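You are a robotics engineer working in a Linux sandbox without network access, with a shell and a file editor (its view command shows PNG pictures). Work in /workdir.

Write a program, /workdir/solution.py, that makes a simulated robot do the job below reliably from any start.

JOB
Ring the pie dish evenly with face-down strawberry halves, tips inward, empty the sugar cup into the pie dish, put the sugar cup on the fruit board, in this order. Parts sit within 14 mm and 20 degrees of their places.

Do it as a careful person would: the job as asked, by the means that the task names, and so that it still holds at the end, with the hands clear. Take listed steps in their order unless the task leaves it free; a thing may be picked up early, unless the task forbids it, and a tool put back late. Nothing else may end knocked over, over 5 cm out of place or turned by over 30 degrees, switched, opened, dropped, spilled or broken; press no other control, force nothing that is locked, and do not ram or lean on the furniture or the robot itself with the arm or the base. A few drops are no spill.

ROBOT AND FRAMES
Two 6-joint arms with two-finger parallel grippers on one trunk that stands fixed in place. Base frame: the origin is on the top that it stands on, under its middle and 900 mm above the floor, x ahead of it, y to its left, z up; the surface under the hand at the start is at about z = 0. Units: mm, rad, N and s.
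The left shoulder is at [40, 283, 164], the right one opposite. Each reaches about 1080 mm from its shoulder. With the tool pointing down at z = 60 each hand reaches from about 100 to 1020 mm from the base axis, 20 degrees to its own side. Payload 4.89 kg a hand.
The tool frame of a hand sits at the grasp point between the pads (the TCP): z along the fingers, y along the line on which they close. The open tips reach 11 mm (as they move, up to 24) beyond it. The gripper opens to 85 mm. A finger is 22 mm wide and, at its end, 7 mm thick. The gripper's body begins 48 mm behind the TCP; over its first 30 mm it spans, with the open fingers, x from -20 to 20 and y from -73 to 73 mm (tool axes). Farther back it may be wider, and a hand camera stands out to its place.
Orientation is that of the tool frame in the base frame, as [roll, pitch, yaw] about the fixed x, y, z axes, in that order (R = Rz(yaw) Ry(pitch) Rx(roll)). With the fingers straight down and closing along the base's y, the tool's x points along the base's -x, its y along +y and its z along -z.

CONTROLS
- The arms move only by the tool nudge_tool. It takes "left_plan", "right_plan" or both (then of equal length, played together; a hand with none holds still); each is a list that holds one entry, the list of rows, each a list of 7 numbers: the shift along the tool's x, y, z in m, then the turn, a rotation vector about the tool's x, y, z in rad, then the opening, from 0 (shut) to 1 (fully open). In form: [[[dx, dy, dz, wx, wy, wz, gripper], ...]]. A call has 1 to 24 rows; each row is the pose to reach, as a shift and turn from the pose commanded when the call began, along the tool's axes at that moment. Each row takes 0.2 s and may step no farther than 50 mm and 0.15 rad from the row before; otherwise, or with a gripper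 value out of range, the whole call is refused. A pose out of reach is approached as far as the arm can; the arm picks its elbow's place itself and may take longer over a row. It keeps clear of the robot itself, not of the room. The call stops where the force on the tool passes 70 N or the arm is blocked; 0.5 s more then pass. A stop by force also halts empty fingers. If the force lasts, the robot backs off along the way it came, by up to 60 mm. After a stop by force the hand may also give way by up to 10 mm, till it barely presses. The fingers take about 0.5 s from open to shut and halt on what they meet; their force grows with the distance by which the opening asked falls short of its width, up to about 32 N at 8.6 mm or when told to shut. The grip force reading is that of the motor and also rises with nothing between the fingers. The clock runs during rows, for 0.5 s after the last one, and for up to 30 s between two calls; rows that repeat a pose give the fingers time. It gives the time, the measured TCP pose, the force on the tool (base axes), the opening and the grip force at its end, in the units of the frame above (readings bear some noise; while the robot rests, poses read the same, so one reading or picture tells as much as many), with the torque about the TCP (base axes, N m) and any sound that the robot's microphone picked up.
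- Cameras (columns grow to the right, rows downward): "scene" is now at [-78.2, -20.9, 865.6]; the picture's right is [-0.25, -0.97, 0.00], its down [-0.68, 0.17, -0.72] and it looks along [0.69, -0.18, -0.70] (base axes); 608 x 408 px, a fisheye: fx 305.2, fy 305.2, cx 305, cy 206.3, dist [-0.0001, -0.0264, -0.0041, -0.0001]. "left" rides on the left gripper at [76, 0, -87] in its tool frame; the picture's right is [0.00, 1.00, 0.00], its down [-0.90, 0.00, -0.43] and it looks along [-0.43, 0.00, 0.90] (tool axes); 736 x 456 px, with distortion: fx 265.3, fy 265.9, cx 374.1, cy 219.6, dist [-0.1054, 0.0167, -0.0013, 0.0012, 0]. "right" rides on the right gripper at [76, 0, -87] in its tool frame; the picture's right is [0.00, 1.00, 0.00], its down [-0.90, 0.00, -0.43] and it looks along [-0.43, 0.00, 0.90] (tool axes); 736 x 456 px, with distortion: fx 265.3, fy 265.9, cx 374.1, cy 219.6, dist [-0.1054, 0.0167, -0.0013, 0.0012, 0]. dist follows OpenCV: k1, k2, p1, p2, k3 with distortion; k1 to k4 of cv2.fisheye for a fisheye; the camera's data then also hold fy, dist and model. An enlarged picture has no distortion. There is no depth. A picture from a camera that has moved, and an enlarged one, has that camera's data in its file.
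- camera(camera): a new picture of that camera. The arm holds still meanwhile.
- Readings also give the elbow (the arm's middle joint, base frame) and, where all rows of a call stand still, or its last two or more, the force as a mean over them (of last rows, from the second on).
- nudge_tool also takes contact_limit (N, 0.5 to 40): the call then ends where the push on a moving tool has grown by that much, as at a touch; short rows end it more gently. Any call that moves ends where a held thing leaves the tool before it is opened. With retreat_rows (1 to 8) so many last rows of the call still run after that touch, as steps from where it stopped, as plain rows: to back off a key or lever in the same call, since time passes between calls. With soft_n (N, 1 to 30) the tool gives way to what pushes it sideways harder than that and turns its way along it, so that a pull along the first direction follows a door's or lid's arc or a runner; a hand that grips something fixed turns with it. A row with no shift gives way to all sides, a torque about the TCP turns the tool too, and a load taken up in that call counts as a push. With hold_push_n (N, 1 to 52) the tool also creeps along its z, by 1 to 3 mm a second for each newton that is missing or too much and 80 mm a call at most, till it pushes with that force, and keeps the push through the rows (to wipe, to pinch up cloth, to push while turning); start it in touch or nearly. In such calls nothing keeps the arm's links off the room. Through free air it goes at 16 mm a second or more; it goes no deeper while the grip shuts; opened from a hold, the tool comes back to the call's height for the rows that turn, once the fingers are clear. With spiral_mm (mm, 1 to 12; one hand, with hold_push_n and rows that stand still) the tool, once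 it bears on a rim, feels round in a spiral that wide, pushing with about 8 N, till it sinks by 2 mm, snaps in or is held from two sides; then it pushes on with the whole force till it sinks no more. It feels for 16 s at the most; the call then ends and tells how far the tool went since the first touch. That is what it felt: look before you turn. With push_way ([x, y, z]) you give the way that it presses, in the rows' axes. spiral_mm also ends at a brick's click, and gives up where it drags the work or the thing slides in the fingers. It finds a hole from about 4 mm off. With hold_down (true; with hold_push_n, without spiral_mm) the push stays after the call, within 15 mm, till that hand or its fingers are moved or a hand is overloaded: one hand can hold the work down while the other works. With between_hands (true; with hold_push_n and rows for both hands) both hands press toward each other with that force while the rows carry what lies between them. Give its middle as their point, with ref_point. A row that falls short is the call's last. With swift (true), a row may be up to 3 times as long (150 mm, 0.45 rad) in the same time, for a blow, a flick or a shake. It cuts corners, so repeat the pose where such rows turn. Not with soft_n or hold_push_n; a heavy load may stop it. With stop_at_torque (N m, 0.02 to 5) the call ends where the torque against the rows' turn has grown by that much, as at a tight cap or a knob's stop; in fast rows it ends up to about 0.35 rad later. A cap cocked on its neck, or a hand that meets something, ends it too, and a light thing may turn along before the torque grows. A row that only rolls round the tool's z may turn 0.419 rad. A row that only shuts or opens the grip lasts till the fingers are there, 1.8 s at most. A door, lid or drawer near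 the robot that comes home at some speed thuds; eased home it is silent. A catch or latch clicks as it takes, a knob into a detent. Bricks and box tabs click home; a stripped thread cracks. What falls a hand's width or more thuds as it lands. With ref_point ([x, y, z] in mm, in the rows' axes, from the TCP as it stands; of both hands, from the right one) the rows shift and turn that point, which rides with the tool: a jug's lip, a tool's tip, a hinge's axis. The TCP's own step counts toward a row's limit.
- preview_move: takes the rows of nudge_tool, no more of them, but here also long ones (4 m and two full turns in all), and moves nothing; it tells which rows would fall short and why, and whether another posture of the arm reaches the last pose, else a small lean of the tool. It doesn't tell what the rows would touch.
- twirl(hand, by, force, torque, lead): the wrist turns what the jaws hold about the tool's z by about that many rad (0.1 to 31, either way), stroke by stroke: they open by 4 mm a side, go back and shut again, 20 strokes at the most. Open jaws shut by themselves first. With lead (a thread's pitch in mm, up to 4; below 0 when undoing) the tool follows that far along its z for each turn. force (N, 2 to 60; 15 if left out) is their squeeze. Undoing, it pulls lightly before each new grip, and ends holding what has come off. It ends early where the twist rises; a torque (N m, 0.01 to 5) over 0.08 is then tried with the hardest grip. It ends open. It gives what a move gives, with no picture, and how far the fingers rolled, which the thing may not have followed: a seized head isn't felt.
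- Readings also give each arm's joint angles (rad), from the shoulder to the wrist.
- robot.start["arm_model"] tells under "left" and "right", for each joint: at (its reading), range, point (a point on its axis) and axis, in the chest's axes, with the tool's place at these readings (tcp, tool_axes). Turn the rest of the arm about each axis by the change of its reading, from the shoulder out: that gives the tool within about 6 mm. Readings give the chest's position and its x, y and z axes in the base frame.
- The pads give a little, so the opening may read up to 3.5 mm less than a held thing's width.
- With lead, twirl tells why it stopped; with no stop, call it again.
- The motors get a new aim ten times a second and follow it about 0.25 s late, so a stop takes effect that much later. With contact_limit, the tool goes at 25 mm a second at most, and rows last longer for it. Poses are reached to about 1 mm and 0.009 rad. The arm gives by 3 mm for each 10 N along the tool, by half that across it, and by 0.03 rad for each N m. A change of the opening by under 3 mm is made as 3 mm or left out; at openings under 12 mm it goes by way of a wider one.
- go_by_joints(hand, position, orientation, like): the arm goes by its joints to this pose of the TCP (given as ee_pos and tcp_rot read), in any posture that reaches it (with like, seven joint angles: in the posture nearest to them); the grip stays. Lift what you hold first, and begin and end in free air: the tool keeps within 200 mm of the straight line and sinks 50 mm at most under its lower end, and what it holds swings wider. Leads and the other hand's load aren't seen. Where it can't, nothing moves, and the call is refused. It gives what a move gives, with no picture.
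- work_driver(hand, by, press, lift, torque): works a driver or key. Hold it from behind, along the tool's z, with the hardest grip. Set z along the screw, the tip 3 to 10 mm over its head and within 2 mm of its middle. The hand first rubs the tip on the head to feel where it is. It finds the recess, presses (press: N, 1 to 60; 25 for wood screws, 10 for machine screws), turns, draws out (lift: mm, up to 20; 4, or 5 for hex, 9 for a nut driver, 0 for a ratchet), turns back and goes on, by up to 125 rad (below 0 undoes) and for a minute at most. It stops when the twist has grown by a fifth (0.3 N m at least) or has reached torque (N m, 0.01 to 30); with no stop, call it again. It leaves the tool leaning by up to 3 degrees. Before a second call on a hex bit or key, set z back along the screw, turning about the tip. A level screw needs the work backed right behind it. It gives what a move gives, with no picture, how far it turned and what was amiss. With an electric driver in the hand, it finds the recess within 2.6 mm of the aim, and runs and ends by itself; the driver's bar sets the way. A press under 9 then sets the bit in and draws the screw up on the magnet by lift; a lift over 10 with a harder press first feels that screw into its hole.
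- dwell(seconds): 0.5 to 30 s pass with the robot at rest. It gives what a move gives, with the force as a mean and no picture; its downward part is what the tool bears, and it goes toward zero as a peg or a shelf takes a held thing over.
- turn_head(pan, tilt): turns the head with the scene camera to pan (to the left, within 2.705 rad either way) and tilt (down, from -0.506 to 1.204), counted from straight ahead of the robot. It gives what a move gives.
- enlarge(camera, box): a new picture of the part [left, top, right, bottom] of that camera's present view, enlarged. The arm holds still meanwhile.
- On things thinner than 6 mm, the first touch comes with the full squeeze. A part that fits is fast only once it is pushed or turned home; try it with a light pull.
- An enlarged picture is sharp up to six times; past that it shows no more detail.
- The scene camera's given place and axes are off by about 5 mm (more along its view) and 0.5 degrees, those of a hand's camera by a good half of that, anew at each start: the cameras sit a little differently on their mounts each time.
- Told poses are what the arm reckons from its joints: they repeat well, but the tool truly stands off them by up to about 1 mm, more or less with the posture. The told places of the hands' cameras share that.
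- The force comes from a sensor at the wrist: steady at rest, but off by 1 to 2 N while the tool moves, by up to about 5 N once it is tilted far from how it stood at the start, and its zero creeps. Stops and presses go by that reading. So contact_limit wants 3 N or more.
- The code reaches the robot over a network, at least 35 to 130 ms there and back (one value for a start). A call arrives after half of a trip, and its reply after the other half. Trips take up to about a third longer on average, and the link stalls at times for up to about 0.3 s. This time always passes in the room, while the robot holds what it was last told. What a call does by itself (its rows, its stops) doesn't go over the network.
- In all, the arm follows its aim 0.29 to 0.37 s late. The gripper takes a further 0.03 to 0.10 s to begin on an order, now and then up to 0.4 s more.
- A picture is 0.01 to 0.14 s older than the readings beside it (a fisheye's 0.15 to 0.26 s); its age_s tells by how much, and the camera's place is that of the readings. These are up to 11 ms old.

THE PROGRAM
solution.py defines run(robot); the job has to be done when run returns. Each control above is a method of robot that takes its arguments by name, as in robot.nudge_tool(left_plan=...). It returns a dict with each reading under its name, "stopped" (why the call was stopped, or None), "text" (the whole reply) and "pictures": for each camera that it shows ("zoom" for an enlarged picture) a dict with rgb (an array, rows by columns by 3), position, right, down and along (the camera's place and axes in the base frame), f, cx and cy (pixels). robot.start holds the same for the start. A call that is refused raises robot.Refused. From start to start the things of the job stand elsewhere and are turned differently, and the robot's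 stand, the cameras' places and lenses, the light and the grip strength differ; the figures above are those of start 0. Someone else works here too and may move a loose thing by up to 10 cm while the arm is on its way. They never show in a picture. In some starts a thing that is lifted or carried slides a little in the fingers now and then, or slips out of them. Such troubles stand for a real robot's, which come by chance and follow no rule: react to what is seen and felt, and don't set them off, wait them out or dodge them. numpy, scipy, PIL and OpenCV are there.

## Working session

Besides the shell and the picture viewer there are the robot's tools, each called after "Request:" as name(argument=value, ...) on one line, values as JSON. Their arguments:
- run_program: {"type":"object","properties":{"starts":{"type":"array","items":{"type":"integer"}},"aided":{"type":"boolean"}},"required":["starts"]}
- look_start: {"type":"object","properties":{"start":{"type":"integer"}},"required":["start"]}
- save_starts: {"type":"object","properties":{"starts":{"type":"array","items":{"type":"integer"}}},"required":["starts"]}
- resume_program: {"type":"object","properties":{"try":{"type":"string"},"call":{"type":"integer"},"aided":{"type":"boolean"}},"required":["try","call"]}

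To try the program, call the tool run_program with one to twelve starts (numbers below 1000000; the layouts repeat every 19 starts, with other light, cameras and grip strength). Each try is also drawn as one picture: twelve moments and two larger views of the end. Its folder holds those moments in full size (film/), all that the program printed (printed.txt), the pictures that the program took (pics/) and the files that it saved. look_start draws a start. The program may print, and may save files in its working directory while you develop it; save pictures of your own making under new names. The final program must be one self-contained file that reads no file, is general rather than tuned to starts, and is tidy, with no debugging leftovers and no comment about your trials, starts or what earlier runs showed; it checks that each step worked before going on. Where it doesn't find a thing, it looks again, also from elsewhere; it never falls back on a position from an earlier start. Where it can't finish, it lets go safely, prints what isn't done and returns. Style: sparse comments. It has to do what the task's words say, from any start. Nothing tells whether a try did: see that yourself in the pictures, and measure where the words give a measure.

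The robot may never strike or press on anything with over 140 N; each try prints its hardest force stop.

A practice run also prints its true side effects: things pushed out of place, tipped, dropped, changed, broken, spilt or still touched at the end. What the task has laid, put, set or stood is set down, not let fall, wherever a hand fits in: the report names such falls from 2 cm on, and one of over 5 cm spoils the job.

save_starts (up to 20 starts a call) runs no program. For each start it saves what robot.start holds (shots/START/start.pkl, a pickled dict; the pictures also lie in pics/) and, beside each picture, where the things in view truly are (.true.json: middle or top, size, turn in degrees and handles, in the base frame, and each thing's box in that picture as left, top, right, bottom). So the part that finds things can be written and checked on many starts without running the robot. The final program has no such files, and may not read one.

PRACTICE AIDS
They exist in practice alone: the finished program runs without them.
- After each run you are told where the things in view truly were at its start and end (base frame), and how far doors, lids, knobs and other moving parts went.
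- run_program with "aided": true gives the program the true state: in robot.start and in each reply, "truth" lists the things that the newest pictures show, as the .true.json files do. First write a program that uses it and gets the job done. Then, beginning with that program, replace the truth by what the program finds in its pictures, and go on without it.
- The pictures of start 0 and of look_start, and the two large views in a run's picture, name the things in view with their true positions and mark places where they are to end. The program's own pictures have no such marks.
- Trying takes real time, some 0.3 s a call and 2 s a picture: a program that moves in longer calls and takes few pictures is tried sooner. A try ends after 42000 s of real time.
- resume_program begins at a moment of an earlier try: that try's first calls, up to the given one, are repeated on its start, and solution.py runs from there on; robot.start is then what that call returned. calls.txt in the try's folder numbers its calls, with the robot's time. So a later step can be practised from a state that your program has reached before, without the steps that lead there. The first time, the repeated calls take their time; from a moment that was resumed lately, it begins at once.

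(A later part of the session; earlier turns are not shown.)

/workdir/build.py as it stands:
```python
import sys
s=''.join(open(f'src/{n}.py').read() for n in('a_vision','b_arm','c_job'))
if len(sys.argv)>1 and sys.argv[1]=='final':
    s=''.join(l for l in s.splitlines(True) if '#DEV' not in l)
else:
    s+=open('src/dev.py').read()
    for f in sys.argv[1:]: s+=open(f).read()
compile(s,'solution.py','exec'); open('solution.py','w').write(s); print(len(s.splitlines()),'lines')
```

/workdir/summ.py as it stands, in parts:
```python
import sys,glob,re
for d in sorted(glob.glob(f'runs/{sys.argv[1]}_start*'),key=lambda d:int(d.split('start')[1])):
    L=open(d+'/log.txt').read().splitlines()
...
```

Request:
run_program(starts=[201,202,203,204,205,206,207,208,209,210])

```text
start 201: the program ran to its end; ended at 334 s after 214 calls; force stops 0; side effects: none; picture: runs/050_start201/film.png
truly, at the start (base frame, mm): pie dish middle [675.0, -81.0, 20.0], turned 88.0 degrees; strawberry half middle [667.0, 90.0, 21.0], turned 91.0 degrees; strawberry half middle [696.0, 145.0, 21.0], turned -118.0 degrees; strawberry half middle [700.0, 208.0, 21.0], turned 68.0 degrees; strawberry half middle [719.0, 272.0, 21.0], turned 49.0 degrees; strawberry half middle [611.0, 138.0, 21.0], turned -78.0 degrees; strawberry half middle [616.0, 204.0, 21.0], turned 59.0 degrees; strawberry half middle [645.0, 259.0, 21.0], turned -79.0 degrees; sugar cup middle [550.0, -236.0, 17.0], turned 117.0 degrees; fruit board middle [660.0, 189.0, 6.0], turned 74.0 degrees; strawberry top middle [459.0, 331.0, 21.0], turned -116.0 degrees; strawberry top middle [484.0, 331.0, 13.0], turned -98.0 degrees; strawberry top middle [446.0, 359.0, 10.0], turned -96.0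 degrees; strawberry top middle [421.0, 329.0, 11.0], turned -111.0 degrees; strawberry top middle [473.0, 387.0, 10.0], turned -101.0 degrees; clamshell lid middle [415.0, 346.0, 13.0], turned to 180.0 degrees (shut 0.0, open 180.0)
truly, at the end (base frame, mm): pie dish middle [675.0, -81.0, 20.0], turned 88.0 degrees; strawberry half middle [687.0, -31.0, 14.0], turned 168.0 degrees; strawberry half middle [641.0, -39.0, 14.0], turned -141.0 degrees; strawberry half middle [721.0, -59.0, 14.0], turned 117.0 degrees; strawberry half middle [687.0, -130.0, 14.0], turned 13.0 degrees; strawberry half middle [642.0, -123.0, 14.0], turned -38.0 degrees; strawberry half middle [722.0, -104.0, 14.0], turned 66.0 degrees; strawberry half middle [621.0, -81.0, 14.0], turned -90.0 degrees; sugar cup middle [658.0, 189.0, 29.0], turned 131.0 degrees; fruit board middle [660.0, 189.0, 6.0], turned 74.0 degrees; strawberry middle [442.0, 503.0, 14.0], turned -71.0 degrees; strawberry middle [448.0, 456.0, 15.0], turned 76.0 degrees; strawberry clamshell middle [395.0, 471.0, 19.0], turned -81.0 degrees; strawberry middle [404.0, 450.0, 15.0], turned -106.0 degrees; strawberry middle [348.0, 444.0, 15.0], turned -95.0 degrees; kitchen scale tare button middle [564.0, -465.0, 19.0], slid to -0.0 (shut 0.0, open 2.0)
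truly, parts that move: clamshell lid turns from 0 (shut) to 180 (open) degrees: 180 at the start, 180 to 180 on the way, 180 at the end; kitchen scale tare button slides from 0 (shut) to 2 (open) mm: -0 at the start, -0 to -0 on the way, -0 at the end

start 202: the program ran to its end; ended at 370 s after 226 calls; force stops 0; side effects: none; picture: runs/050_start202/film.png
truly, at the start (base frame, mm): pie dish middle [657.0, -204.0, 20.0], turned -108.0 degrees; strawberry half middle [685.0, 87.0, 21.0], turned 105.0 degrees; strawberry half middle [700.0, 147.0, 21.0], turned -104.0 degrees; strawberry half middle [689.0, 210.0, 21.0], turned 81.0 degrees; strawberry half middle [692.0, 276.0, 21.0], turned 63.0 degrees; strawberry half middle [619.0, 120.0, 21.0], turned -64.0 degrees; strawberry half middle [608.0, 185.0, 21.0], turned 73.0 degrees; strawberry half middle [623.0, 246.0, 21.0], turned -65.0 degrees; sugar cup middle [616.0, -376.0, 17.0], turned -10.0 degrees; fruit board middle [655.0, 181.0, 6.0], turned 88.0 degrees; strawberry top middle [484.0, 231.0, 13.0], turned -98.0 degrees; strawberry top middle [459.0, 231.0, 21.0], turned -116.0 degrees; strawberry top middle [473.0, 287.0, 10.0], turned -101.0 degrees; strawberry top middle [446.0, 259.0, 10.0], turned -96.0 degrees; strawberry middle [448.0, 356.0, 15.0], turned 76.0 degrees; strawberry top middle [421.0, 229.0, 11.0], turned -111.0 degrees
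truly, at the end (base frame, mm): pie dish middle [657.0, -204.0, 20.0], turned -108.0 degrees; strawberry half middle [706.0, -215.0, 14.0], turned 76.0 degrees; strawberry half middle [615.0, -171.0, 14.0], turned -130.0 degrees; strawberry half middle [657.0, -151.0, 14.0], turned -177.0 degrees; strawberry half middle [697.0, -171.0, 14.0], turned 134.0 degrees; strawberry half middle [636.0, -253.0, 14.0], turned -24.0 degrees; strawberry half middle [683.0, -252.0, 14.0], turned 25.0 degrees; strawberry half middle [606.0, -219.0, 14.0], turned -71.0 degrees; sugar cup middle [653.0, 183.0, 29.0], turned 5.0 degrees; fruit board middle [655.0, 181.0, 6.0], turned 88.0 degrees; scraps tub lid middle [649.0, 650.0, 135.0], turned to -0.0 degrees (shut 0.0, open 108.0); sugar dish middle [435.0, -435.0, 23.0], turned -90.0 degrees; strawberry middle [442.0, 403.0, 14.0], turned -71.0 degrees; strawberry middle [390.0, 395.0, 14.0], turned -74.0 degrees; kitchen scale tare button middle [564.0, -565.0, 19.0], slid to -0.0 (shut 0.0, open 2.0); strawberry clamshell middle [395.0, 371.0, 19.0], turned -81.0 degrees
truly, parts that move: scraps tub lid turns from 0 (shut) to 108 (open) degrees: -0 at the start, -0 to -0 on the way, -0 at the end; kitchen scale tare button slides from 0 (shut) to 2 (open) mm: -0 at the start, -0 to -0 on the way, -0 at the end; clamshell lid turns from 0 (shut) to 180 (open) degrees: 180 at the start, 180 to 180 on the way, 180 at the end

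start 203: the program ran to its end; ended at 390 s after 227 calls; force stops 0; side effects: none; picture: runs/050_start203/film.png
truly, at the start (base frame, mm): pie dish middle [667.0, -147.0, 20.0], turned 4.0 degrees; strawberry half middle [706.0, 141.0, 21.0], turned 106.0 degrees; strawberry half middle [720.0, 201.0, 21.0], turned -103.0 degrees; strawberry half middle [708.0, 263.0, 21.0], turned 82.0 degrees; strawberry half middle [710.0, 329.0, 21.0], turned 63.0 degrees; strawberry half middle [639.0, 172.0, 21.0], turned -63.0 degrees; strawberry half middle [628.0, 238.0, 21.0], turned 74.0 degrees; strawberry half middle [642.0, 299.0, 21.0], turned -65.0 degrees; sugar cup middle [607.0, -356.0, 17.0], turned 125.0 degrees; fruit board middle [674.0, 234.0, 6.0], turned 89.0 degrees; strawberry middle [448.0, 256.0, 15.0], turned 76.0 degrees; strawberry top middle [473.0, 187.0, 10.0], turned -101.0 degrees; strawberry middle [442.0, 303.0, 14.0], turned -71.0 degrees; scraps tub lid middle [649.0, 550.0, 135.0], turned to -0.0 degrees (shut 0.0, open 108.0); strawberry top middle [459.0, 131.0, 21.0], turned -116.0 degrees; strawberry top middle [484.0, 131.0, 13.0], turned -98.0 degrees
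truly, at the end (base frame, mm): pie dish middle [667.0, -147.0, 20.0], turned 4.0 degrees; strawberry half middle [711.0, -120.0, 14.0], turned 127.0 degrees; strawberry half middle [629.0, -108.0, 14.0], turned -139.0 degrees; strawberry half middle [675.0, -96.0, 14.0], turned 172.0 degrees; strawberry half middle [682.0, -198.0, 14.0], turned 18.0 degrees; strawberry half middle [636.0, -190.0, 14.0], turned -38.0 degrees; strawberry half middle [716.0, -167.0, 14.0], turned 69.0 degrees; strawberry half middle [614.0, -150.0, 14.0], turned -82.0 degrees; sugar cup middle [671.0, 237.0, 29.0], turned 139.0 degrees; fruit board middle [674.0, 234.0, 6.0], turned 89.0 degrees; scraps tub lid middle [649.0, 550.0, 135.0], turned to -0.0 degrees (shut 0.0, open 108.0); sugar dish middle [435.0, -535.0, 23.0], turned -90.0 degrees; scraps tub middle [650.0, 550.0, 64.0], turned -90.0 degrees; tea towel middle [345.0, 552.0, 3.0], its own corners [[178.0, 666.0, 1.0], [180.0, 661.0, 3.0], [187.0, 662.0, 4.0], [192.0, 662.0, 6.0]], 27% lying open; teaspoon middle [265.0, -550.0, 7.0], turned -15.0 degrees; kitchen scale tare button middle [564.0, -665.0, 19.0], slid to -0.0 (shut 0.0, open 2.0)
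truly, parts that move: scraps tub lid turns from 0 (shut) to 108 (open) degrees: -0 at the start, -0 to -0 on the way, -0 at the end; scraps tub handle turns from -138 (shut) to 138 (open) degrees: -138 at the start, -138 to -138 on the way, -138 at the end; kitchen scale tare button slides from 0 (shut) to 2 (open) mm: -0 at the start, -0 to -0 on the way, -0 at the end

start 204: the program ran to its end; ended at 382 s after 224 calls; force stops 0; side effects: none; picture: runs/050_start204/film.png
truly, at the start (base frame, mm): pie dish middle [655.0, -242.0, 20.0], turned -89.0 degrees; strawberry half middle [666.0, 18.0, 21.0], turned 88.0 degrees; strawberry half middle [698.0, 71.0, 21.0], turned -121.0 degrees; strawberry half middle [705.0, 134.0, 21.0], turned 65.0 degrees; strawberry half middle [727.0, 196.0, 21.0], turned 46.0 degrees; strawberry half middle [612.0, 68.0, 21.0], turned -81.0 degrees; strawberry half middle [621.0, 134.0, 21.0], turned 56.0 degrees; strawberry half middle [653.0, 188.0, 21.0], turned -82.0 degrees; sugar cup middle [551.0, -416.0, 17.0], turned -169.0 degrees; fruit board middle [664.0, 117.0, 6.0], turned 71.0 degrees; strawberry top middle [459.0, 181.0, 21.0], turned -116.0 degrees; strawberry top middle [484.0, 181.0, 13.0], turned -98.0 degrees; strawberry top middle [446.0, 209.0, 10.0], turned -96.0 degrees; strawberry top middle [473.0, 237.0, 10.0], turned -101.0 degrees; strawberry top middle [421.0, 179.0, 11.0], turned -111.0 degrees; clamshell lid middle [415.0, 196.0, 13.0], turned to 180.0 degrees (shut 0.0, open 180.0)
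truly, at the end (base frame, mm): pie dish middle [654.0, -242.0, 20.0], turned -89.0 degrees; strawberry half middle [706.0, -238.0, 14.0], turned 96.0 degrees; strawberry half middle [638.0, -191.0, 14.0], turned -163.0 degrees; strawberry half middle [691.0, -281.0, 14.0], turned 44.0 degrees; strawberry half middle [684.0, -196.0, 14.0], turned 150.0 degrees; strawberry half middle [610.0, -270.0, 14.0], turned -60.0 degrees; strawberry half middle [647.0, -295.0, 14.0], turned -5.0 degrees; strawberry half middle [604.0, -224.0, 14.0], turned -108.0 degrees; sugar cup middle [664.0, 117.0, 29.0], turned -169.0 degrees; fruit board middle [664.0, 117.0, 6.0], turned 71.0 degrees; scraps tub lid middle [649.0, 600.0, 135.0], turned to -0.0 degrees (shut 0.0, open 108.0); sugar dish middle [435.0, -485.0, 23.0], turned -90.0 degrees; strawberry middle [442.0, 353.0, 14.0], turned -71.0 degrees; kitchen scale tare button middle [564.0, -615.0, 19.0], slid to -0.0 (shut 0.0, open 2.0); scraps tub middle [650.0, 600.0, 64.0], turned -90.0 degrees; tea towel middle [345.0, 602.0, 3.0], its own corners [[178.0, 716.0, 1.0], [180.0, 711.0, 3.0], [187.0, 712.0, 4.0], [192.0, 712.0, 6.0]], 27% lying open
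truly, parts that move: clamshell lid turns from 0 (shut) to 180 (open) degrees: 180 at the start, 180 to 180 on the way, 180 at the end; scraps tub lid turns from 0 (shut) to 108 (open) degrees: -0 at the start, -0 to -0 on the way, -0 at the end; kitchen scale tare button slides from 0 (shut) to 2 (open) mm: -0 at the start, -0 to -0 on the way, -0 at the end

start 205: the program ran to its end; ended at 361 s after 222 calls; force stops 0; side effects: none; picture: runs/050_start205/film.png
truly, at the start (base frame, mm): pie dish middle [643.0, -218.0, 20.0], turned -95.0 degrees; strawberry half middle [733.0, -26.0, 21.0], turned 117.0 degrees; strawberry half middle [735.0, 36.0, 21.0], turned -92.0 degrees; strawberry half middle [711.0, 94.0, 21.0], turned 94.0 degrees; strawberry half middle [700.0, 160.0, 21.0], turned 75.0 degrees; strawberry half middle [662.0, -8.0, 21.0], turned -52.0 degrees; strawberry half middle [637.0, 53.0, 21.0], turned 85.0 degrees; strawberry half middle [639.0, 116.0, 21.0], turned -53.0 degrees; sugar cup middle [684.0, -388.0, 17.0], turned -163.0 degrees; fruit board middle [684.0, 60.0, 6.0], turned 100.0 degrees; strawberry top middle [459.0, 181.0, 21.0], turned -116.0 degrees; strawberry top middle [421.0, 179.0, 11.0], turned -111.0 degrees; strawberry top middle [484.0, 181.0, 13.0], turned -98.0 degrees; clamshell lid middle [415.0, 196.0, 13.0], turned to 180.0 degrees (shut 0.0, open 180.0); tablespoon middle [405.0, 4.0, 28.0], turned -178.0 degrees; strawberry top middle [446.0, 209.0, 10.0], turned -96.0 degrees
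truly, at the end (base frame, mm): pie dish middle [643.0, -218.0, 20.0], turned -95.0 degrees; strawberry half middle [694.0, -211.0, 14.0], turned 95.0 degrees; strawberry half middle [592.0, -201.0, 14.0], turned -107.0 degrees; strawberry half middle [623.0, -168.0, 14.0], turned -158.0 degrees; strawberry half middle [681.0, -254.0, 14.0], turned 47.0 degrees; strawberry half middle [639.0, -271.0, 14.0], turned -4.0 degrees; strawberry half middle [669.0, -172.0, 14.0], turned 149.0 degrees; strawberry half middle [598.0, -248.0, 14.0], turned -56.0 degrees; sugar cup middle [683.0, 59.0, 29.0], turned -164.0 degrees; fruit board middle [684.0, 60.0, 6.0], turned 100.0 degrees; scraps tub lid middle [649.0, 600.0, 135.0], turned to -0.0 degrees (shut 0.0, open 108.0); sugar dish middle [435.0, -485.0, 23.0], turned -90.0 degrees; scraps tub middle [650.0, 600.0, 64.0], turned -90.0 degrees; strawberry middle [442.0, 353.0, 14.0], turned -71.0 degrees; kitchen scale tare button middle [564.0, -615.0, 19.0], slid to -0.0 (shut 0.0, open 2.0); tea towel middle [345.0, 602.0, 3.0], its own corners [[178.0, 716.0, 1.0], [180.0, 711.0, 3.0], [187.0, 712.0, 4.0], [192.0, 712.0, 6.0]], 27% lying open
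truly, parts that move: clamshell lid turns from 0 (shut) to 180 (open) degrees: 180 at the start, 180 to 180 on the way, 180 at the end; scraps tub lid turns from 0 (shut) to 108 (open) degrees: -0 at the start, -0 to -0 on the way, -0 at the end; kitchen scale tare button slides from 0 (shut) to 2 (open) mm: -0 at the start, -0 to -0 on the way, -0 at the end

start 206: the program ran to its end; ended at 372 s after 227 calls; force stops 0; side effects: none; picture: runs/050_start206/film.png
truly, at the start (base frame, mm): pie dish middle [668.0, -215.0, 20.0], turned -165.0 degrees; strawberry half middle [605.0, 192.0, 21.0], turned -72.0 degrees; strawberry half middle [592.0, 132.0, 21.0], turned 79.0 degrees; strawberry half middle [607.0, 70.0, 21.0], turned -96.0 degrees; strawberry half middle [607.0, 3.0, 21.0], turned -115.0 degrees; strawberry half middle [672.0, 163.0, 21.0], turned 119.0 degrees; strawberry half middle [686.0, 98.0, 21.0], turned -104.0 degrees; strawberry half middle [674.0, 37.0, 21.0], turned 117.0 degrees; sugar cup middle [688.0, -430.0, 17.0], turned -7.0 degrees; fruit board middle [640.0, 100.0, 6.0], turned -89.0 degrees; strawberry top middle [459.0, 181.0, 21.0], turned -116.0 degrees; strawberry top middle [484.0, 181.0, 13.0], turned -98.0 degrees; strawberry top middle [446.0, 210.0, 10.0], turned -96.0 degrees; strawberry top middle [421.0, 179.0, 11.0], turned -111.0 degrees; strawberry top middle [473.0, 238.0, 10.0], turned -101.0 degrees; clamshell lid middle [415.0, 196.0, 13.0], turned to 180.0 degrees (shut 0.0, open 180.0)
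truly, at the end (base frame, mm): pie dish middle [668.0, -215.0, 20.0], turned -165.0 degrees; strawberry half middle [662.0, -267.0, 14.0], turned -6.0 degrees; strawberry half middle [704.0, -253.0, 14.0], turned 45.0 degrees; strawberry half middle [623.0, -243.0, 14.0], turned -58.0 degrees; strawberry half middle [649.0, -161.0, 14.0], turned -162.0 degrees; strawberry half middle [697.0, -170.0, 14.0], turned 148.0 degrees; strawberry half middle [617.0, -198.0, 14.0], turned -109.0 degrees; strawberry half middle [720.0, -208.0, 14.0], turned 94.0 degrees; sugar cup middle [640.0, 99.0, 29.0], turned -8.0 degrees; fruit board middle [640.0, 100.0, 6.0], turned -89.0 degrees; scraps tub lid middle [649.0, 600.0, 135.0], turned to -0.0 degrees (shut 0.0, open 108.0); sugar dish middle [435.0, -485.0, 23.0], turned -90.0 degrees; kitchen scale tare button middle [564.0, -615.0, 19.0], slid to -0.0 (shut 0.0, open 2.0); scraps tub middle [650.0, 600.0, 64.0], turned -90.0 degrees; strawberry middle [442.0, 353.0, 14.0], turned -71.0 degrees; tea towel middle [345.0, 602.0, 3.0], its own corners [[178.0, 716.0, 1.0], [180.0, 711.0, 3.0], [187.0, 712.0, 4.0], [191.0, 712.0, 6.0]], 27% lying open
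truly, parts that move: clamshell lid turns from 0 (shut) to 180 (open) degrees: 180 at the start, 180 to 180 on the way, 180 at the end; scraps tub lid turns from 0 (shut) to 108 (open) degrees: -0 at the start, -0 to -0 on the way, -0 at the end; kitchen scale tare button slides from 0 (shut) to 2 (open) mm: -0 at the start, -0 to -0 on the way, -0 at the end

start 207: the program ran to its end; ended at 342 s after 213 calls; force stops 0; side effects: none; picture: runs/050_start207/film.png
truly, at the start (base frame, mm): pie dish middle [633.0, -82.0, 20.0], turned -90.0 degrees; strawberry half middle [725.0, 102.0, 21.0], turned 116.0 degrees; strawberry half middle [729.0, 163.0, 21.0], turned -93.0 degrees; strawberry half middle [706.0, 222.0, 21.0], turned 93.0 degrees; strawberry half middle [696.0, 288.0, 21.0], turned 74.0 degrees; strawberry half middle [654.0, 121.0, 21.0], turned -53.0 degrees; strawberry half middle [631.0, 183.0, 21.0], turned 84.0 degrees; strawberry half middle [634.0, 245.0, 21.0], turned -54.0 degrees; sugar cup middle [673.0, -238.0, 17.0], turned -77.0 degrees; fruit board middle [678.0, 188.0, 6.0], turned 99.0 degrees; sugar dish middle [435.0, -335.0, 23.0], turned -90.0 degrees; kitchen scale middle [650.0, -410.0, 9.0], turned -90.0 degrees; kitchen scale tare button middle [564.0, -465.0, 19.0], slid to -0.0 (shut 0.0, open 2.0); strawberry top middle [459.0, 331.0, 21.0], turned -116.0 degrees; strawberry top middle [484.0, 331.0, 13.0], turned -98.0 degrees; strawberry top middle [421.0, 329.0, 11.0], turned -111.0 degrees
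truly, at the end (base frame, mm): pie dish middle [633.0, -82.0, 20.0], turned -90.0 degrees; strawberry half middle [660.0, -38.0, 14.0], turned 147.0 degrees; strawberry half middle [583.0, -65.0, 14.0], turned -111.0 degrees; strawberry half middle [684.0, -77.0, 14.0], turned 97.0 degrees; strawberry half middle [668.0, -119.0, 14.0], turned 43.0 degrees; strawberry half middle [627.0, -135.0, 14.0], turned -5.0 degrees; strawberry half middle [617.0, -33.0, 14.0], turned -161.0 degrees; strawberry half middle [589.0, -110.0, 14.0], turned -59.0 degrees; sugar cup middle [675.0, 190.0, 29.0], turned -56.0 degrees; fruit board middle [678.0, 188.0, 6.0], turned 99.0 degrees; strawberry middle [442.0, 503.0, 14.0], turned -71.0 degrees; strawberry middle [390.0, 495.0, 14.0], turned -74.0 degrees; strawberry middle [448.0, 456.0, 15.0], turned 76.0 degrees; strawberry clamshell middle [395.0, 471.0, 19.0], turned -81.0 degrees; strawberry middle [404.0, 450.0, 15.0], turned -106.0 degrees; strawberry middle [339.0, 483.0, 15.0], turned 131.0 degrees
truly, parts that move: kitchen scale tare button slides from 0 (shut) to 2 (open) mm: -0 at the start, -0 to -0 on the way, -0 at the end; clamshell lid turns from 0 (shut) to 180 (open) degrees: 180 at the start, 180 to 180 on the way, 180 at the end

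start 208: the program ran to its end; ended at 349 s after 219 calls; force stops 0; side effects: none; picture: runs/050_start208/film.png
truly, at the start (base frame, mm): pie dish middle [649.0, -102.0, 20.0], turned 85.0 degrees; strawberry half middle [681.0, 120.0, 21.0], turned 100.0 degrees; strawberry half middle [701.0, 178.0, 21.0], turned -109.0 degrees; strawberry half middle [696.0, 241.0, 21.0], turned 76.0 degrees; strawberry half middle [705.0, 307.0, 21.0], turned 57.0 degrees; strawberry half middle [618.0, 158.0, 21.0], turned -69.0 degrees; strawberry half middle [613.0, 224.0, 21.0], turned 68.0 degrees; strawberry half middle [634.0, 283.0, 21.0], turned -71.0 degrees; sugar cup middle [675.0, -351.0, 17.0], turned 83.0 degrees; fruit board middle [659.0, 216.0, 6.0], turned 83.0 degrees; strawberry slice middle [385.0, -48.0, 70.0], turned -155.0 degrees; strawberry slice middle [394.0, -34.0, 60.0], turned 86.0 degrees; strawberry slice middle [383.0, -73.0, 54.0], turned -47.0 degrees; strawberry slice middle [372.0, -55.0, 60.0], turned 126.0 degrees; strawberry slice middle [393.0, -56.0, 48.0], turned -38.0 degrees; strawberry slice middle [366.0, -78.0, 55.0], turned -32.0 degrees
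truly, at the end (base frame, mm): pie dish middle [649.0, -102.0, 20.0], turned 85.0 degrees; strawberry half middle [694.0, -74.0, 14.0], turned 123.0 degrees; strawberry half middle [611.0, -64.0, 14.0], turned -135.0 degrees; strawberry half middle [655.0, -49.0, 14.0], turned 176.0 degrees; strawberry half middle [666.0, -152.0, 14.0], turned 18.0 degrees; strawberry half middle [620.0, -147.0, 14.0], turned -33.0 degrees; strawberry half middle [699.0, -119.0, 14.0], turned 71.0 degrees; strawberry half middle [598.0, -108.0, 14.0], turned -80.0 degrees; sugar cup middle [659.0, 217.0, 29.0], turned 98.0 degrees; fruit board middle [659.0, 216.0, 6.0], turned 83.0 degrees; scraps tub lid middle [649.0, 650.0, 135.0], turned to -0.0 degrees (shut 0.0, open 108.0); sugar dish middle [435.0, -435.0, 23.0], turned -90.0 degrees; strawberry middle [442.0, 403.0, 14.0], turned -71.0 degrees; strawberry middle [390.0, 395.0, 14.0], turned -74.0 degrees; kitchen scale tare button middle [564.0, -565.0, 19.0], slid to -0.0 (shut 0.0, open 2.0); strawberry clamshell middle [395.0, 371.0, 19.0], turned -81.0 degrees
truly, parts that move: scraps tub lid turns from 0 (shut) to 108 (open) degrees: -0 at the start, -0 to -0 on the way, -0 at the end; kitchen scale tare button slides from 0 (shut) to 2 (open) mm: -0 at the start, -0 to -0 on the way, -0 at the end; clamshell lid turns from 0 (shut) to 180 (open) degrees: 180 at the start, 180 to 180 on the way, 180 at the end

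start 209: the program ran to its end; ended at 405 s after 244 calls; force stops 0; side effects: none; picture: runs/050_start209/film.png
truly, at the start (base frame, mm): pie dish middle [614.0, -110.0, 20.0], turned -84.0 degrees; strawberry half middle [631.0, 95.0, 21.0], turned 94.0 degrees; strawberry half middle [658.0, 150.0, 21.0], turned -115.0 degrees; strawberry half middle [659.0, 214.0, 21.0], turned 70.0 degrees; strawberry half middle [675.0, 278.0, 21.0], turned 51.0 degrees; strawberry half middle [572.0, 139.0, 21.0], turned -75.0 degrees; strawberry half middle [575.0, 206.0, 21.0], turned 62.0 degrees; strawberry half middle [602.0, 262.0, 21.0], turned -77.0 degrees; sugar cup middle [634.0, -304.0, 17.0], turned -21.0 degrees; fruit board middle [620.0, 193.0, 6.0], turned 77.0 degrees; strawberry slice middle [335.0, 2.0, 70.0], turned -155.0 degrees; strawberry slice middle [333.0, -23.0, 54.0], turned -47.0 degrees; strawberry slice middle [344.0, 16.0, 60.0], turned 86.0 degrees; strawberry slice middle [343.0, -6.0, 48.0], turned -38.0 degrees; strawberry slice middle [316.0, -28.0, 55.0], turned -32.0 degrees; strawberry slice middle [322.0, -5.0, 60.0], turned 126.0 degrees
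truly, at the end (base frame, mm): pie dish middle [614.0, -110.0, 20.0], turned -84.0 degrees; strawberry half middle [631.0, -61.0, 14.0], turned 159.0 degrees; strawberry half middle [583.0, -67.0, 14.0], turned -147.0 degrees; strawberry half middle [663.0, -91.0, 14.0], turned 111.0 degrees; strawberry half middle [623.0, -163.0, 14.0], turned 9.0 degrees; strawberry half middle [562.0, -107.0, 14.0], turned -92.0 degrees; strawberry half middle [661.0, -137.0, 14.0], turned 61.0 degrees; strawberry half middle [579.0, -150.0, 14.0], turned -43.0 degrees; sugar cup middle [620.0, 194.0, 29.0], turned -6.0 degrees; fruit board middle [620.0, 193.0, 6.0], turned 77.0 degrees; scraps tub lid middle [599.0, 700.0, 135.0], turned to -0.0 degrees (shut 0.0, open 108.0); kitchen scale tare button middle [514.0, -515.0, 19.0], slid to -0.0 (shut 0.0, open 2.0); strawberry middle [392.0, 453.0, 14.0], turned -71.0 degrees; strawberry middle [398.0, 406.0, 15.0], turned 76.0 degrees; strawberry clamshell middle [345.0, 421.0, 19.0], turned -81.0 degrees; sugar dish middle [385.0, -385.0, 23.0], turned -90.0 degrees
truly, parts that move: kitchen scale tare button slides from 0 (shut) to 2 (open) mm: -0 at the start, -0 to -0 on the way, -0 at the end; scraps tub lid turns from 0 (shut) to 108 (open) degrees: -0 at the start, -0 to -0 on the way, -0 at the end; clamshell lid turns from 0 (shut) to 180 (open) degrees: 180 at the start, 180 to 180 on the way, 180 at the end

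start 210: the program ran to its end; ended at 351 s after 213 calls; force stops 0; side effects: none; picture: runs/050_start210/film.png
truly, at the start (base frame, mm): pie dish middle [676.0, -99.0, 20.0], turned -94.0 degrees; strawberry half middle [717.0, 128.0, 21.0], turned 120.0 degrees; strawberry half middle [716.0, 190.0, 21.0], turned -89.0 degrees; strawberry half middle [689.0, 247.0, 21.0], turned 97.0 degrees; strawberry half middle [674.0, 312.0, 21.0], turned 78.0 degrees; strawberry half middle [645.0, 142.0, 21.0], turned -49.0 degrees; strawberry half middle [617.0, 202.0, 21.0], turned 88.0 degrees; strawberry half middle [616.0, 265.0, 21.0], turned -50.0 degrees; sugar cup middle [723.0, -282.0, 17.0], turned -25.0 degrees; fruit board middle [663.0, 211.0, 6.0], turned 103.0 degrees; strawberry top middle [459.0, 281.0, 21.0], turned -116.0 degrees; strawberry top middle [484.0, 281.0, 13.0], turned -98.0 degrees; strawberry top middle [446.0, 309.0, 10.0], turned -96.0 degrees; strawberry top middle [421.0, 279.0, 11.0], turned -111.0 degrees; clamshell lid middle [415.0, 296.0, 13.0], turned to 180.0 degrees (shut 0.0, open 180.0); strawberry top middle [473.0, 337.0, 10.0], turned -101.0 degrees
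truly, at the end (base frame, mm): pie dish middle [676.0, -99.0, 20.0], turned -94.0 degrees; strawberry half middle [703.0, -55.0, 14.0], turned 149.0 degrees; strawberry half middle [625.0, -83.0, 14.0], turned -108.0 degrees; strawberry half middle [727.0, -93.0, 14.0], turned 98.0 degrees; strawberry half middle [713.0, -135.0, 14.0], turned 43.0 degrees; strawberry half middle [631.0, -129.0, 14.0], turned -56.0 degrees; strawberry half middle [657.0, -50.0, 14.0], turned -161.0 degrees; strawberry half middle [669.0, -151.0, 14.0], turned -5.0 degrees; sugar cup middle [662.0, 213.0, 29.0], turned 2.0 degrees; fruit board middle [663.0, 211.0, 6.0], turned 103.0 degrees; strawberry middle [442.0, 453.0, 14.0], turned -71.0 degrees; strawberry clamshell middle [395.0, 421.0, 19.0], turned -81.0 degrees; strawberry middle [448.0, 406.0, 15.0], turned 76.0 degrees; kitchen scale tare button middle [564.0, -515.0, 19.0], slid to -0.0 (shut 0.0, open 2.0); strawberry middle [404.0, 400.0, 15.0], turned -106.0 degrees; sugar dish middle [435.0, -385.0, 23.0], turned -90.0 degrees
truly, parts that move: clamshell lid turns from 0 (shut) to 180 (open) degrees: 180 at the start, 180 to 180 on the way, 180 at the end; kitchen scale tare button slides from 0 (shut) to 2 (open) mm: -0 at the start, -0 to -0 on the way, -0 at the end
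```

```bash
cd /workdir && cp solution.py final_v1.py && cp -r src /tmp/src_v6 && cat runs/050_*/printed.txt | head; ls runs/050_start201 runs/050_start201/pics | tail -12; cat > ends.py <<'E'
import numpy as np
def judge(s,D,H,C,B):
    H=np.array(H,float); v=H[:,:2]-D; a=np.arctan2(v[:,1],v[:,0]); ph=np.angle(np.exp(7j*a).mean())/7
    k=np.round((a-ph)*7/2/np.pi); pl=ph+k*2*np.pi/7
    e=np.linalg.norm(v-53*np.c_[np.cos(pl),np.sin(pl)],axis=1); t=np.degrees(np.angle(np.exp(1j*(np.radians(H[:,2]+90)-pl-np.pi))))
    print(s,'places',len(set(k%7)),f'ring err {e.max():.1f} mm, {np.abs(t).max():.1f} deg; cup off middle {np.hypot(*np.subtract(C,B)):.1f}')
E
python3 - <<'E'
from ends import judge
judge(201,(675,-81),[(687,-31,168),(641,-39,-141),(721,-59,117),(687,-130,13),(642,-123,-38),(722,-104,66),(621,-81,-90)],(658,189),(660,189))
judge(202,(657,-204),[(706,-215,76),(615,-171,-130),(657,-151,-177),(697,-171,134),(636,-253,-24),(683,-252,25),(606,-219,-71)],(653,183),(655,181))
judge(203,(667,-147),[(711,-120,127),(629,-108,-139),(675,-96,172),(682,-198,18),(636,-190,-38),(716,-167,69),(614,-150,-82)],(671,237),(674,234))
judge(204,(654,-242),[(706,-238,96),(638,-191,-163),(691,-281,44),(684,-196,150),(610,-270,-60),(647,-295,-5),(604,-224,-108)],(664,117),(664,117))
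judge(205,(643,-218),[(694,-211,95),(592,-201,-107),(623,-168,-158),(681,-254,47),(639,-271,-4),(669,-172,149),(598,-248,-56)],(683,59),(684,60))
judge(206,(668,-215),[(662,-267,-6),(704,-253,45),(623,-243,-58),(649,-161,-162),(697,-170,148),(617,-198,-109),(720,-208,94)],(640,99),(640,100))
judge(207,(633,-82),[(660,-38,147),(583,-65,-111),(684,-77,97),(668,-119,43),(627,-135,-5),(617,-33,-161),(589,-110,-59)],(675,190),(678,188))
judge(208,(649,-102),[(694,-74,123),(611,-64,-135),(655,-49,176),(666,-152,18),(620,-147,-33),(699,-119,71),(598,-108,-80)],(659,217),(659,216))
judge(209,(614,-110),[(631,-61,159),(583,-67,-147),(663,-91,111),(623,-163,9),(562,-107,-92),(661,-137,61),(579,-150,-43)],(620,194),(620,193))
judge(210,(676,-99),[(703,-55,149),(625,-83,-108),(727,-93,98),(713,-135,43),(631,-129,-56),(657,-50,-161),(669,-151,-5)],(662,213),(663,211))
E
cat > endpics.py <<'E'
import sys,glob,cv2,numpy as np
cells=[]
for d in sorted(glob.glob(f'runs/{sys.argv[1]}_start*')):
    P=sorted(glob.glob(d+'/pics/*.png')); row=[]
    for f in P[-2:]:
        im=cv2.imread(f); h,w=im.shape[:2]; s=300/max(h,w); im=cv2.resize(im,None,fx=s,fy=s,interpolation=cv2.INTER_AREA)
        c=np.zeros((300,300,3),np.uint8); c[:im.shape[0],:im.shape[1]]=im[:300,:300]; row.append(c)
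    c=np.hstack(row); cv2.putText(c,d.split('start')[1],(4,20),0,0.7,(0,255,255),2); cells.append(c)
while len(cells)%3: cells.append(np.zeros_like(cells[0]))
cv2.imwrite('/tmp/ends.png',np.vstack([np.hstack(cells[i:i+3]) for i in range(0,len(cells),3)]))
E
python3 endpics.py 050
```

```text
223_right.json
223_right.png
232_zoom.json
232_zoom.png
235_zoom.json
235_zoom.png
241_zoom.json
241_zoom.png
245_zoom.json
245_zoom.png
247_zoom.json
247_zoom.png
201 places 7 ring err 2.7 mm, 1.6 deg; cup off middle 2.0
202 places 7 ring err 3.0 mm, 4.7 deg; cup off middle 2.8
203 places 7 ring err 2.1 mm, 7.2 deg; cup off middle 4.2
204 places 7 ring err 1.9 mm, 3.2 deg; cup off middle 0.0
205 places 7 ring err 1.6 mm, 3.2 deg; cup off middle 1.4
206 places 7 ring err 4.2 mm, 2.4 deg; cup off middle 1.0
207 places 7 ring err 2.4 mm, 1.7 deg; cup off middle 3.6
208 places 7 ring err 1.7 mm, 3.7 deg; cup off middle 1.0
209 places 7 ring err 2.5 mm, 4.3 deg; cup off middle 1.0
210 places 7 ring err 2.0 mm, 2.8 deg; cup off middle 2.2
```

View /tmp/ends.png

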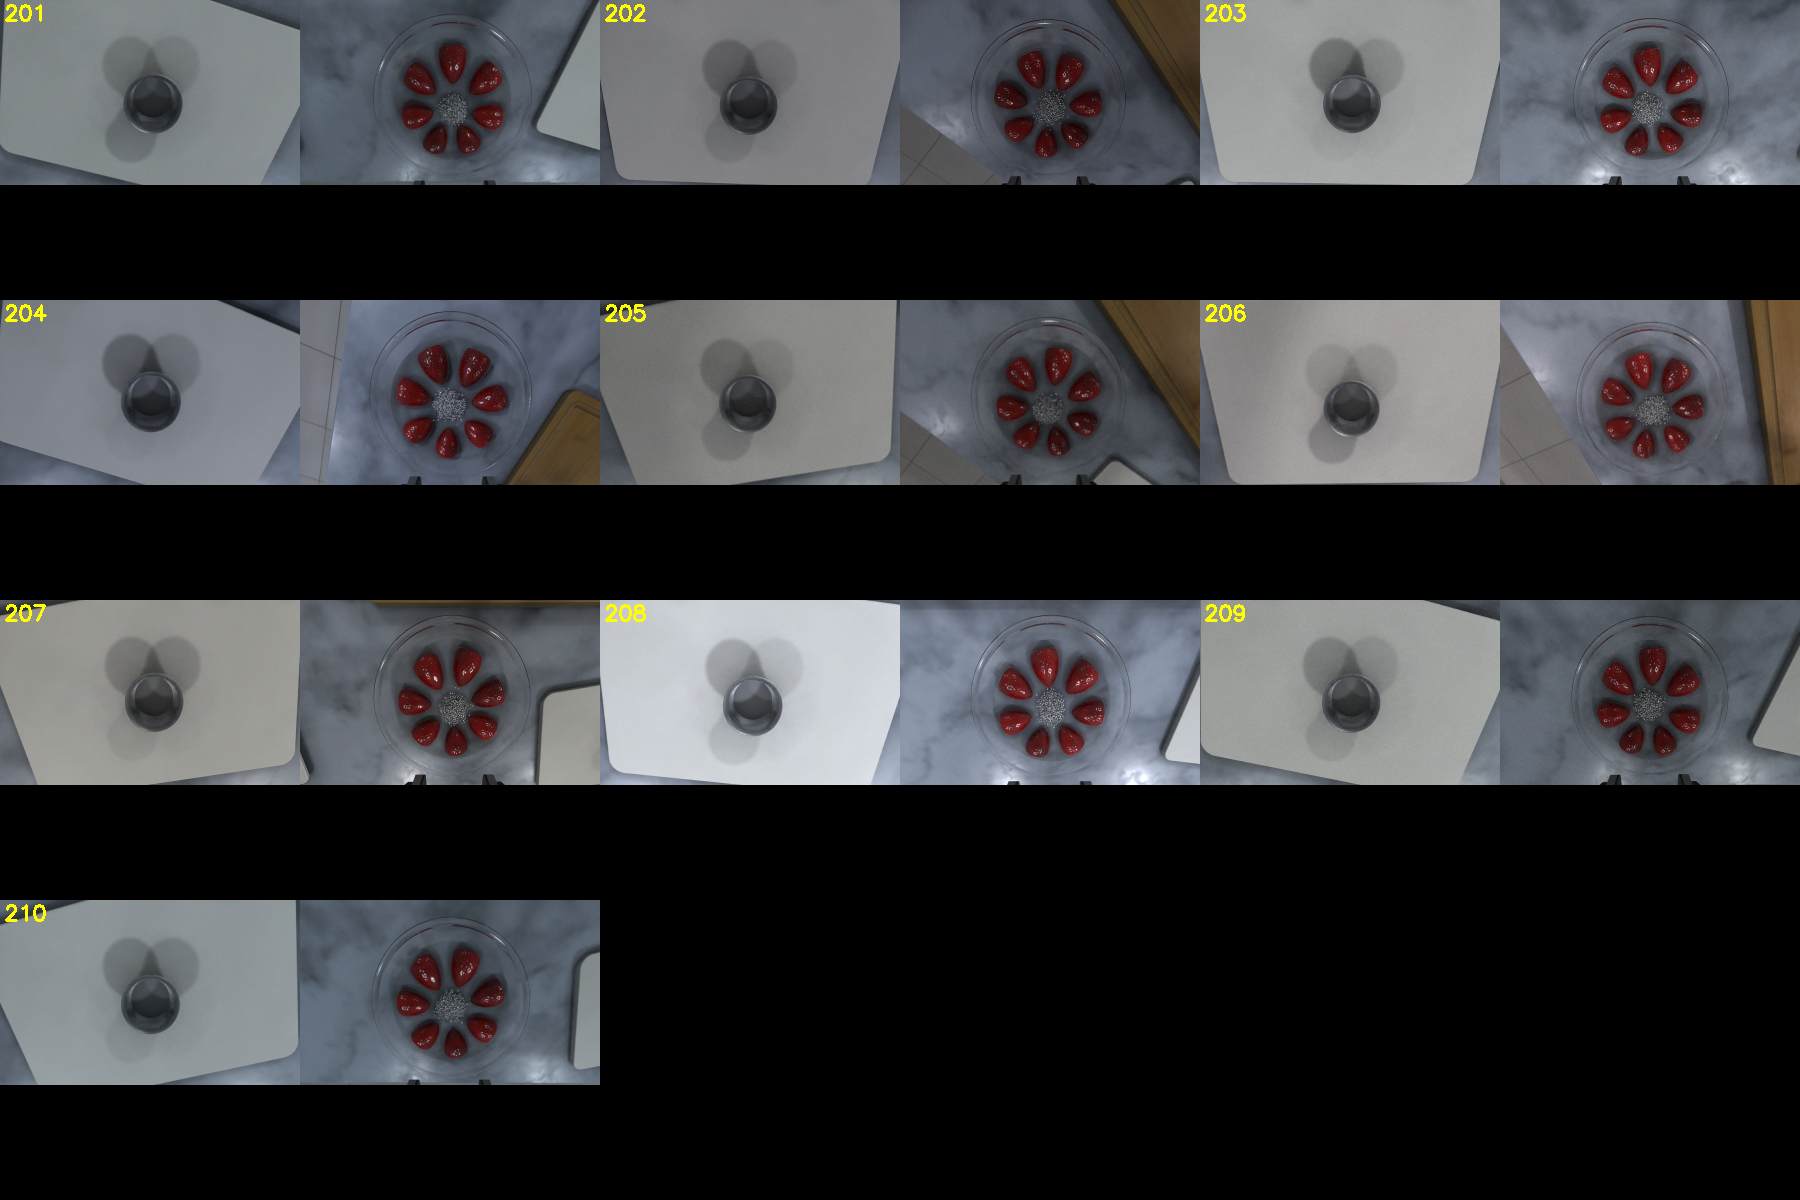

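```bash
cd /workdir && python3 build.py drop.py
```

```text
1374 lines
```

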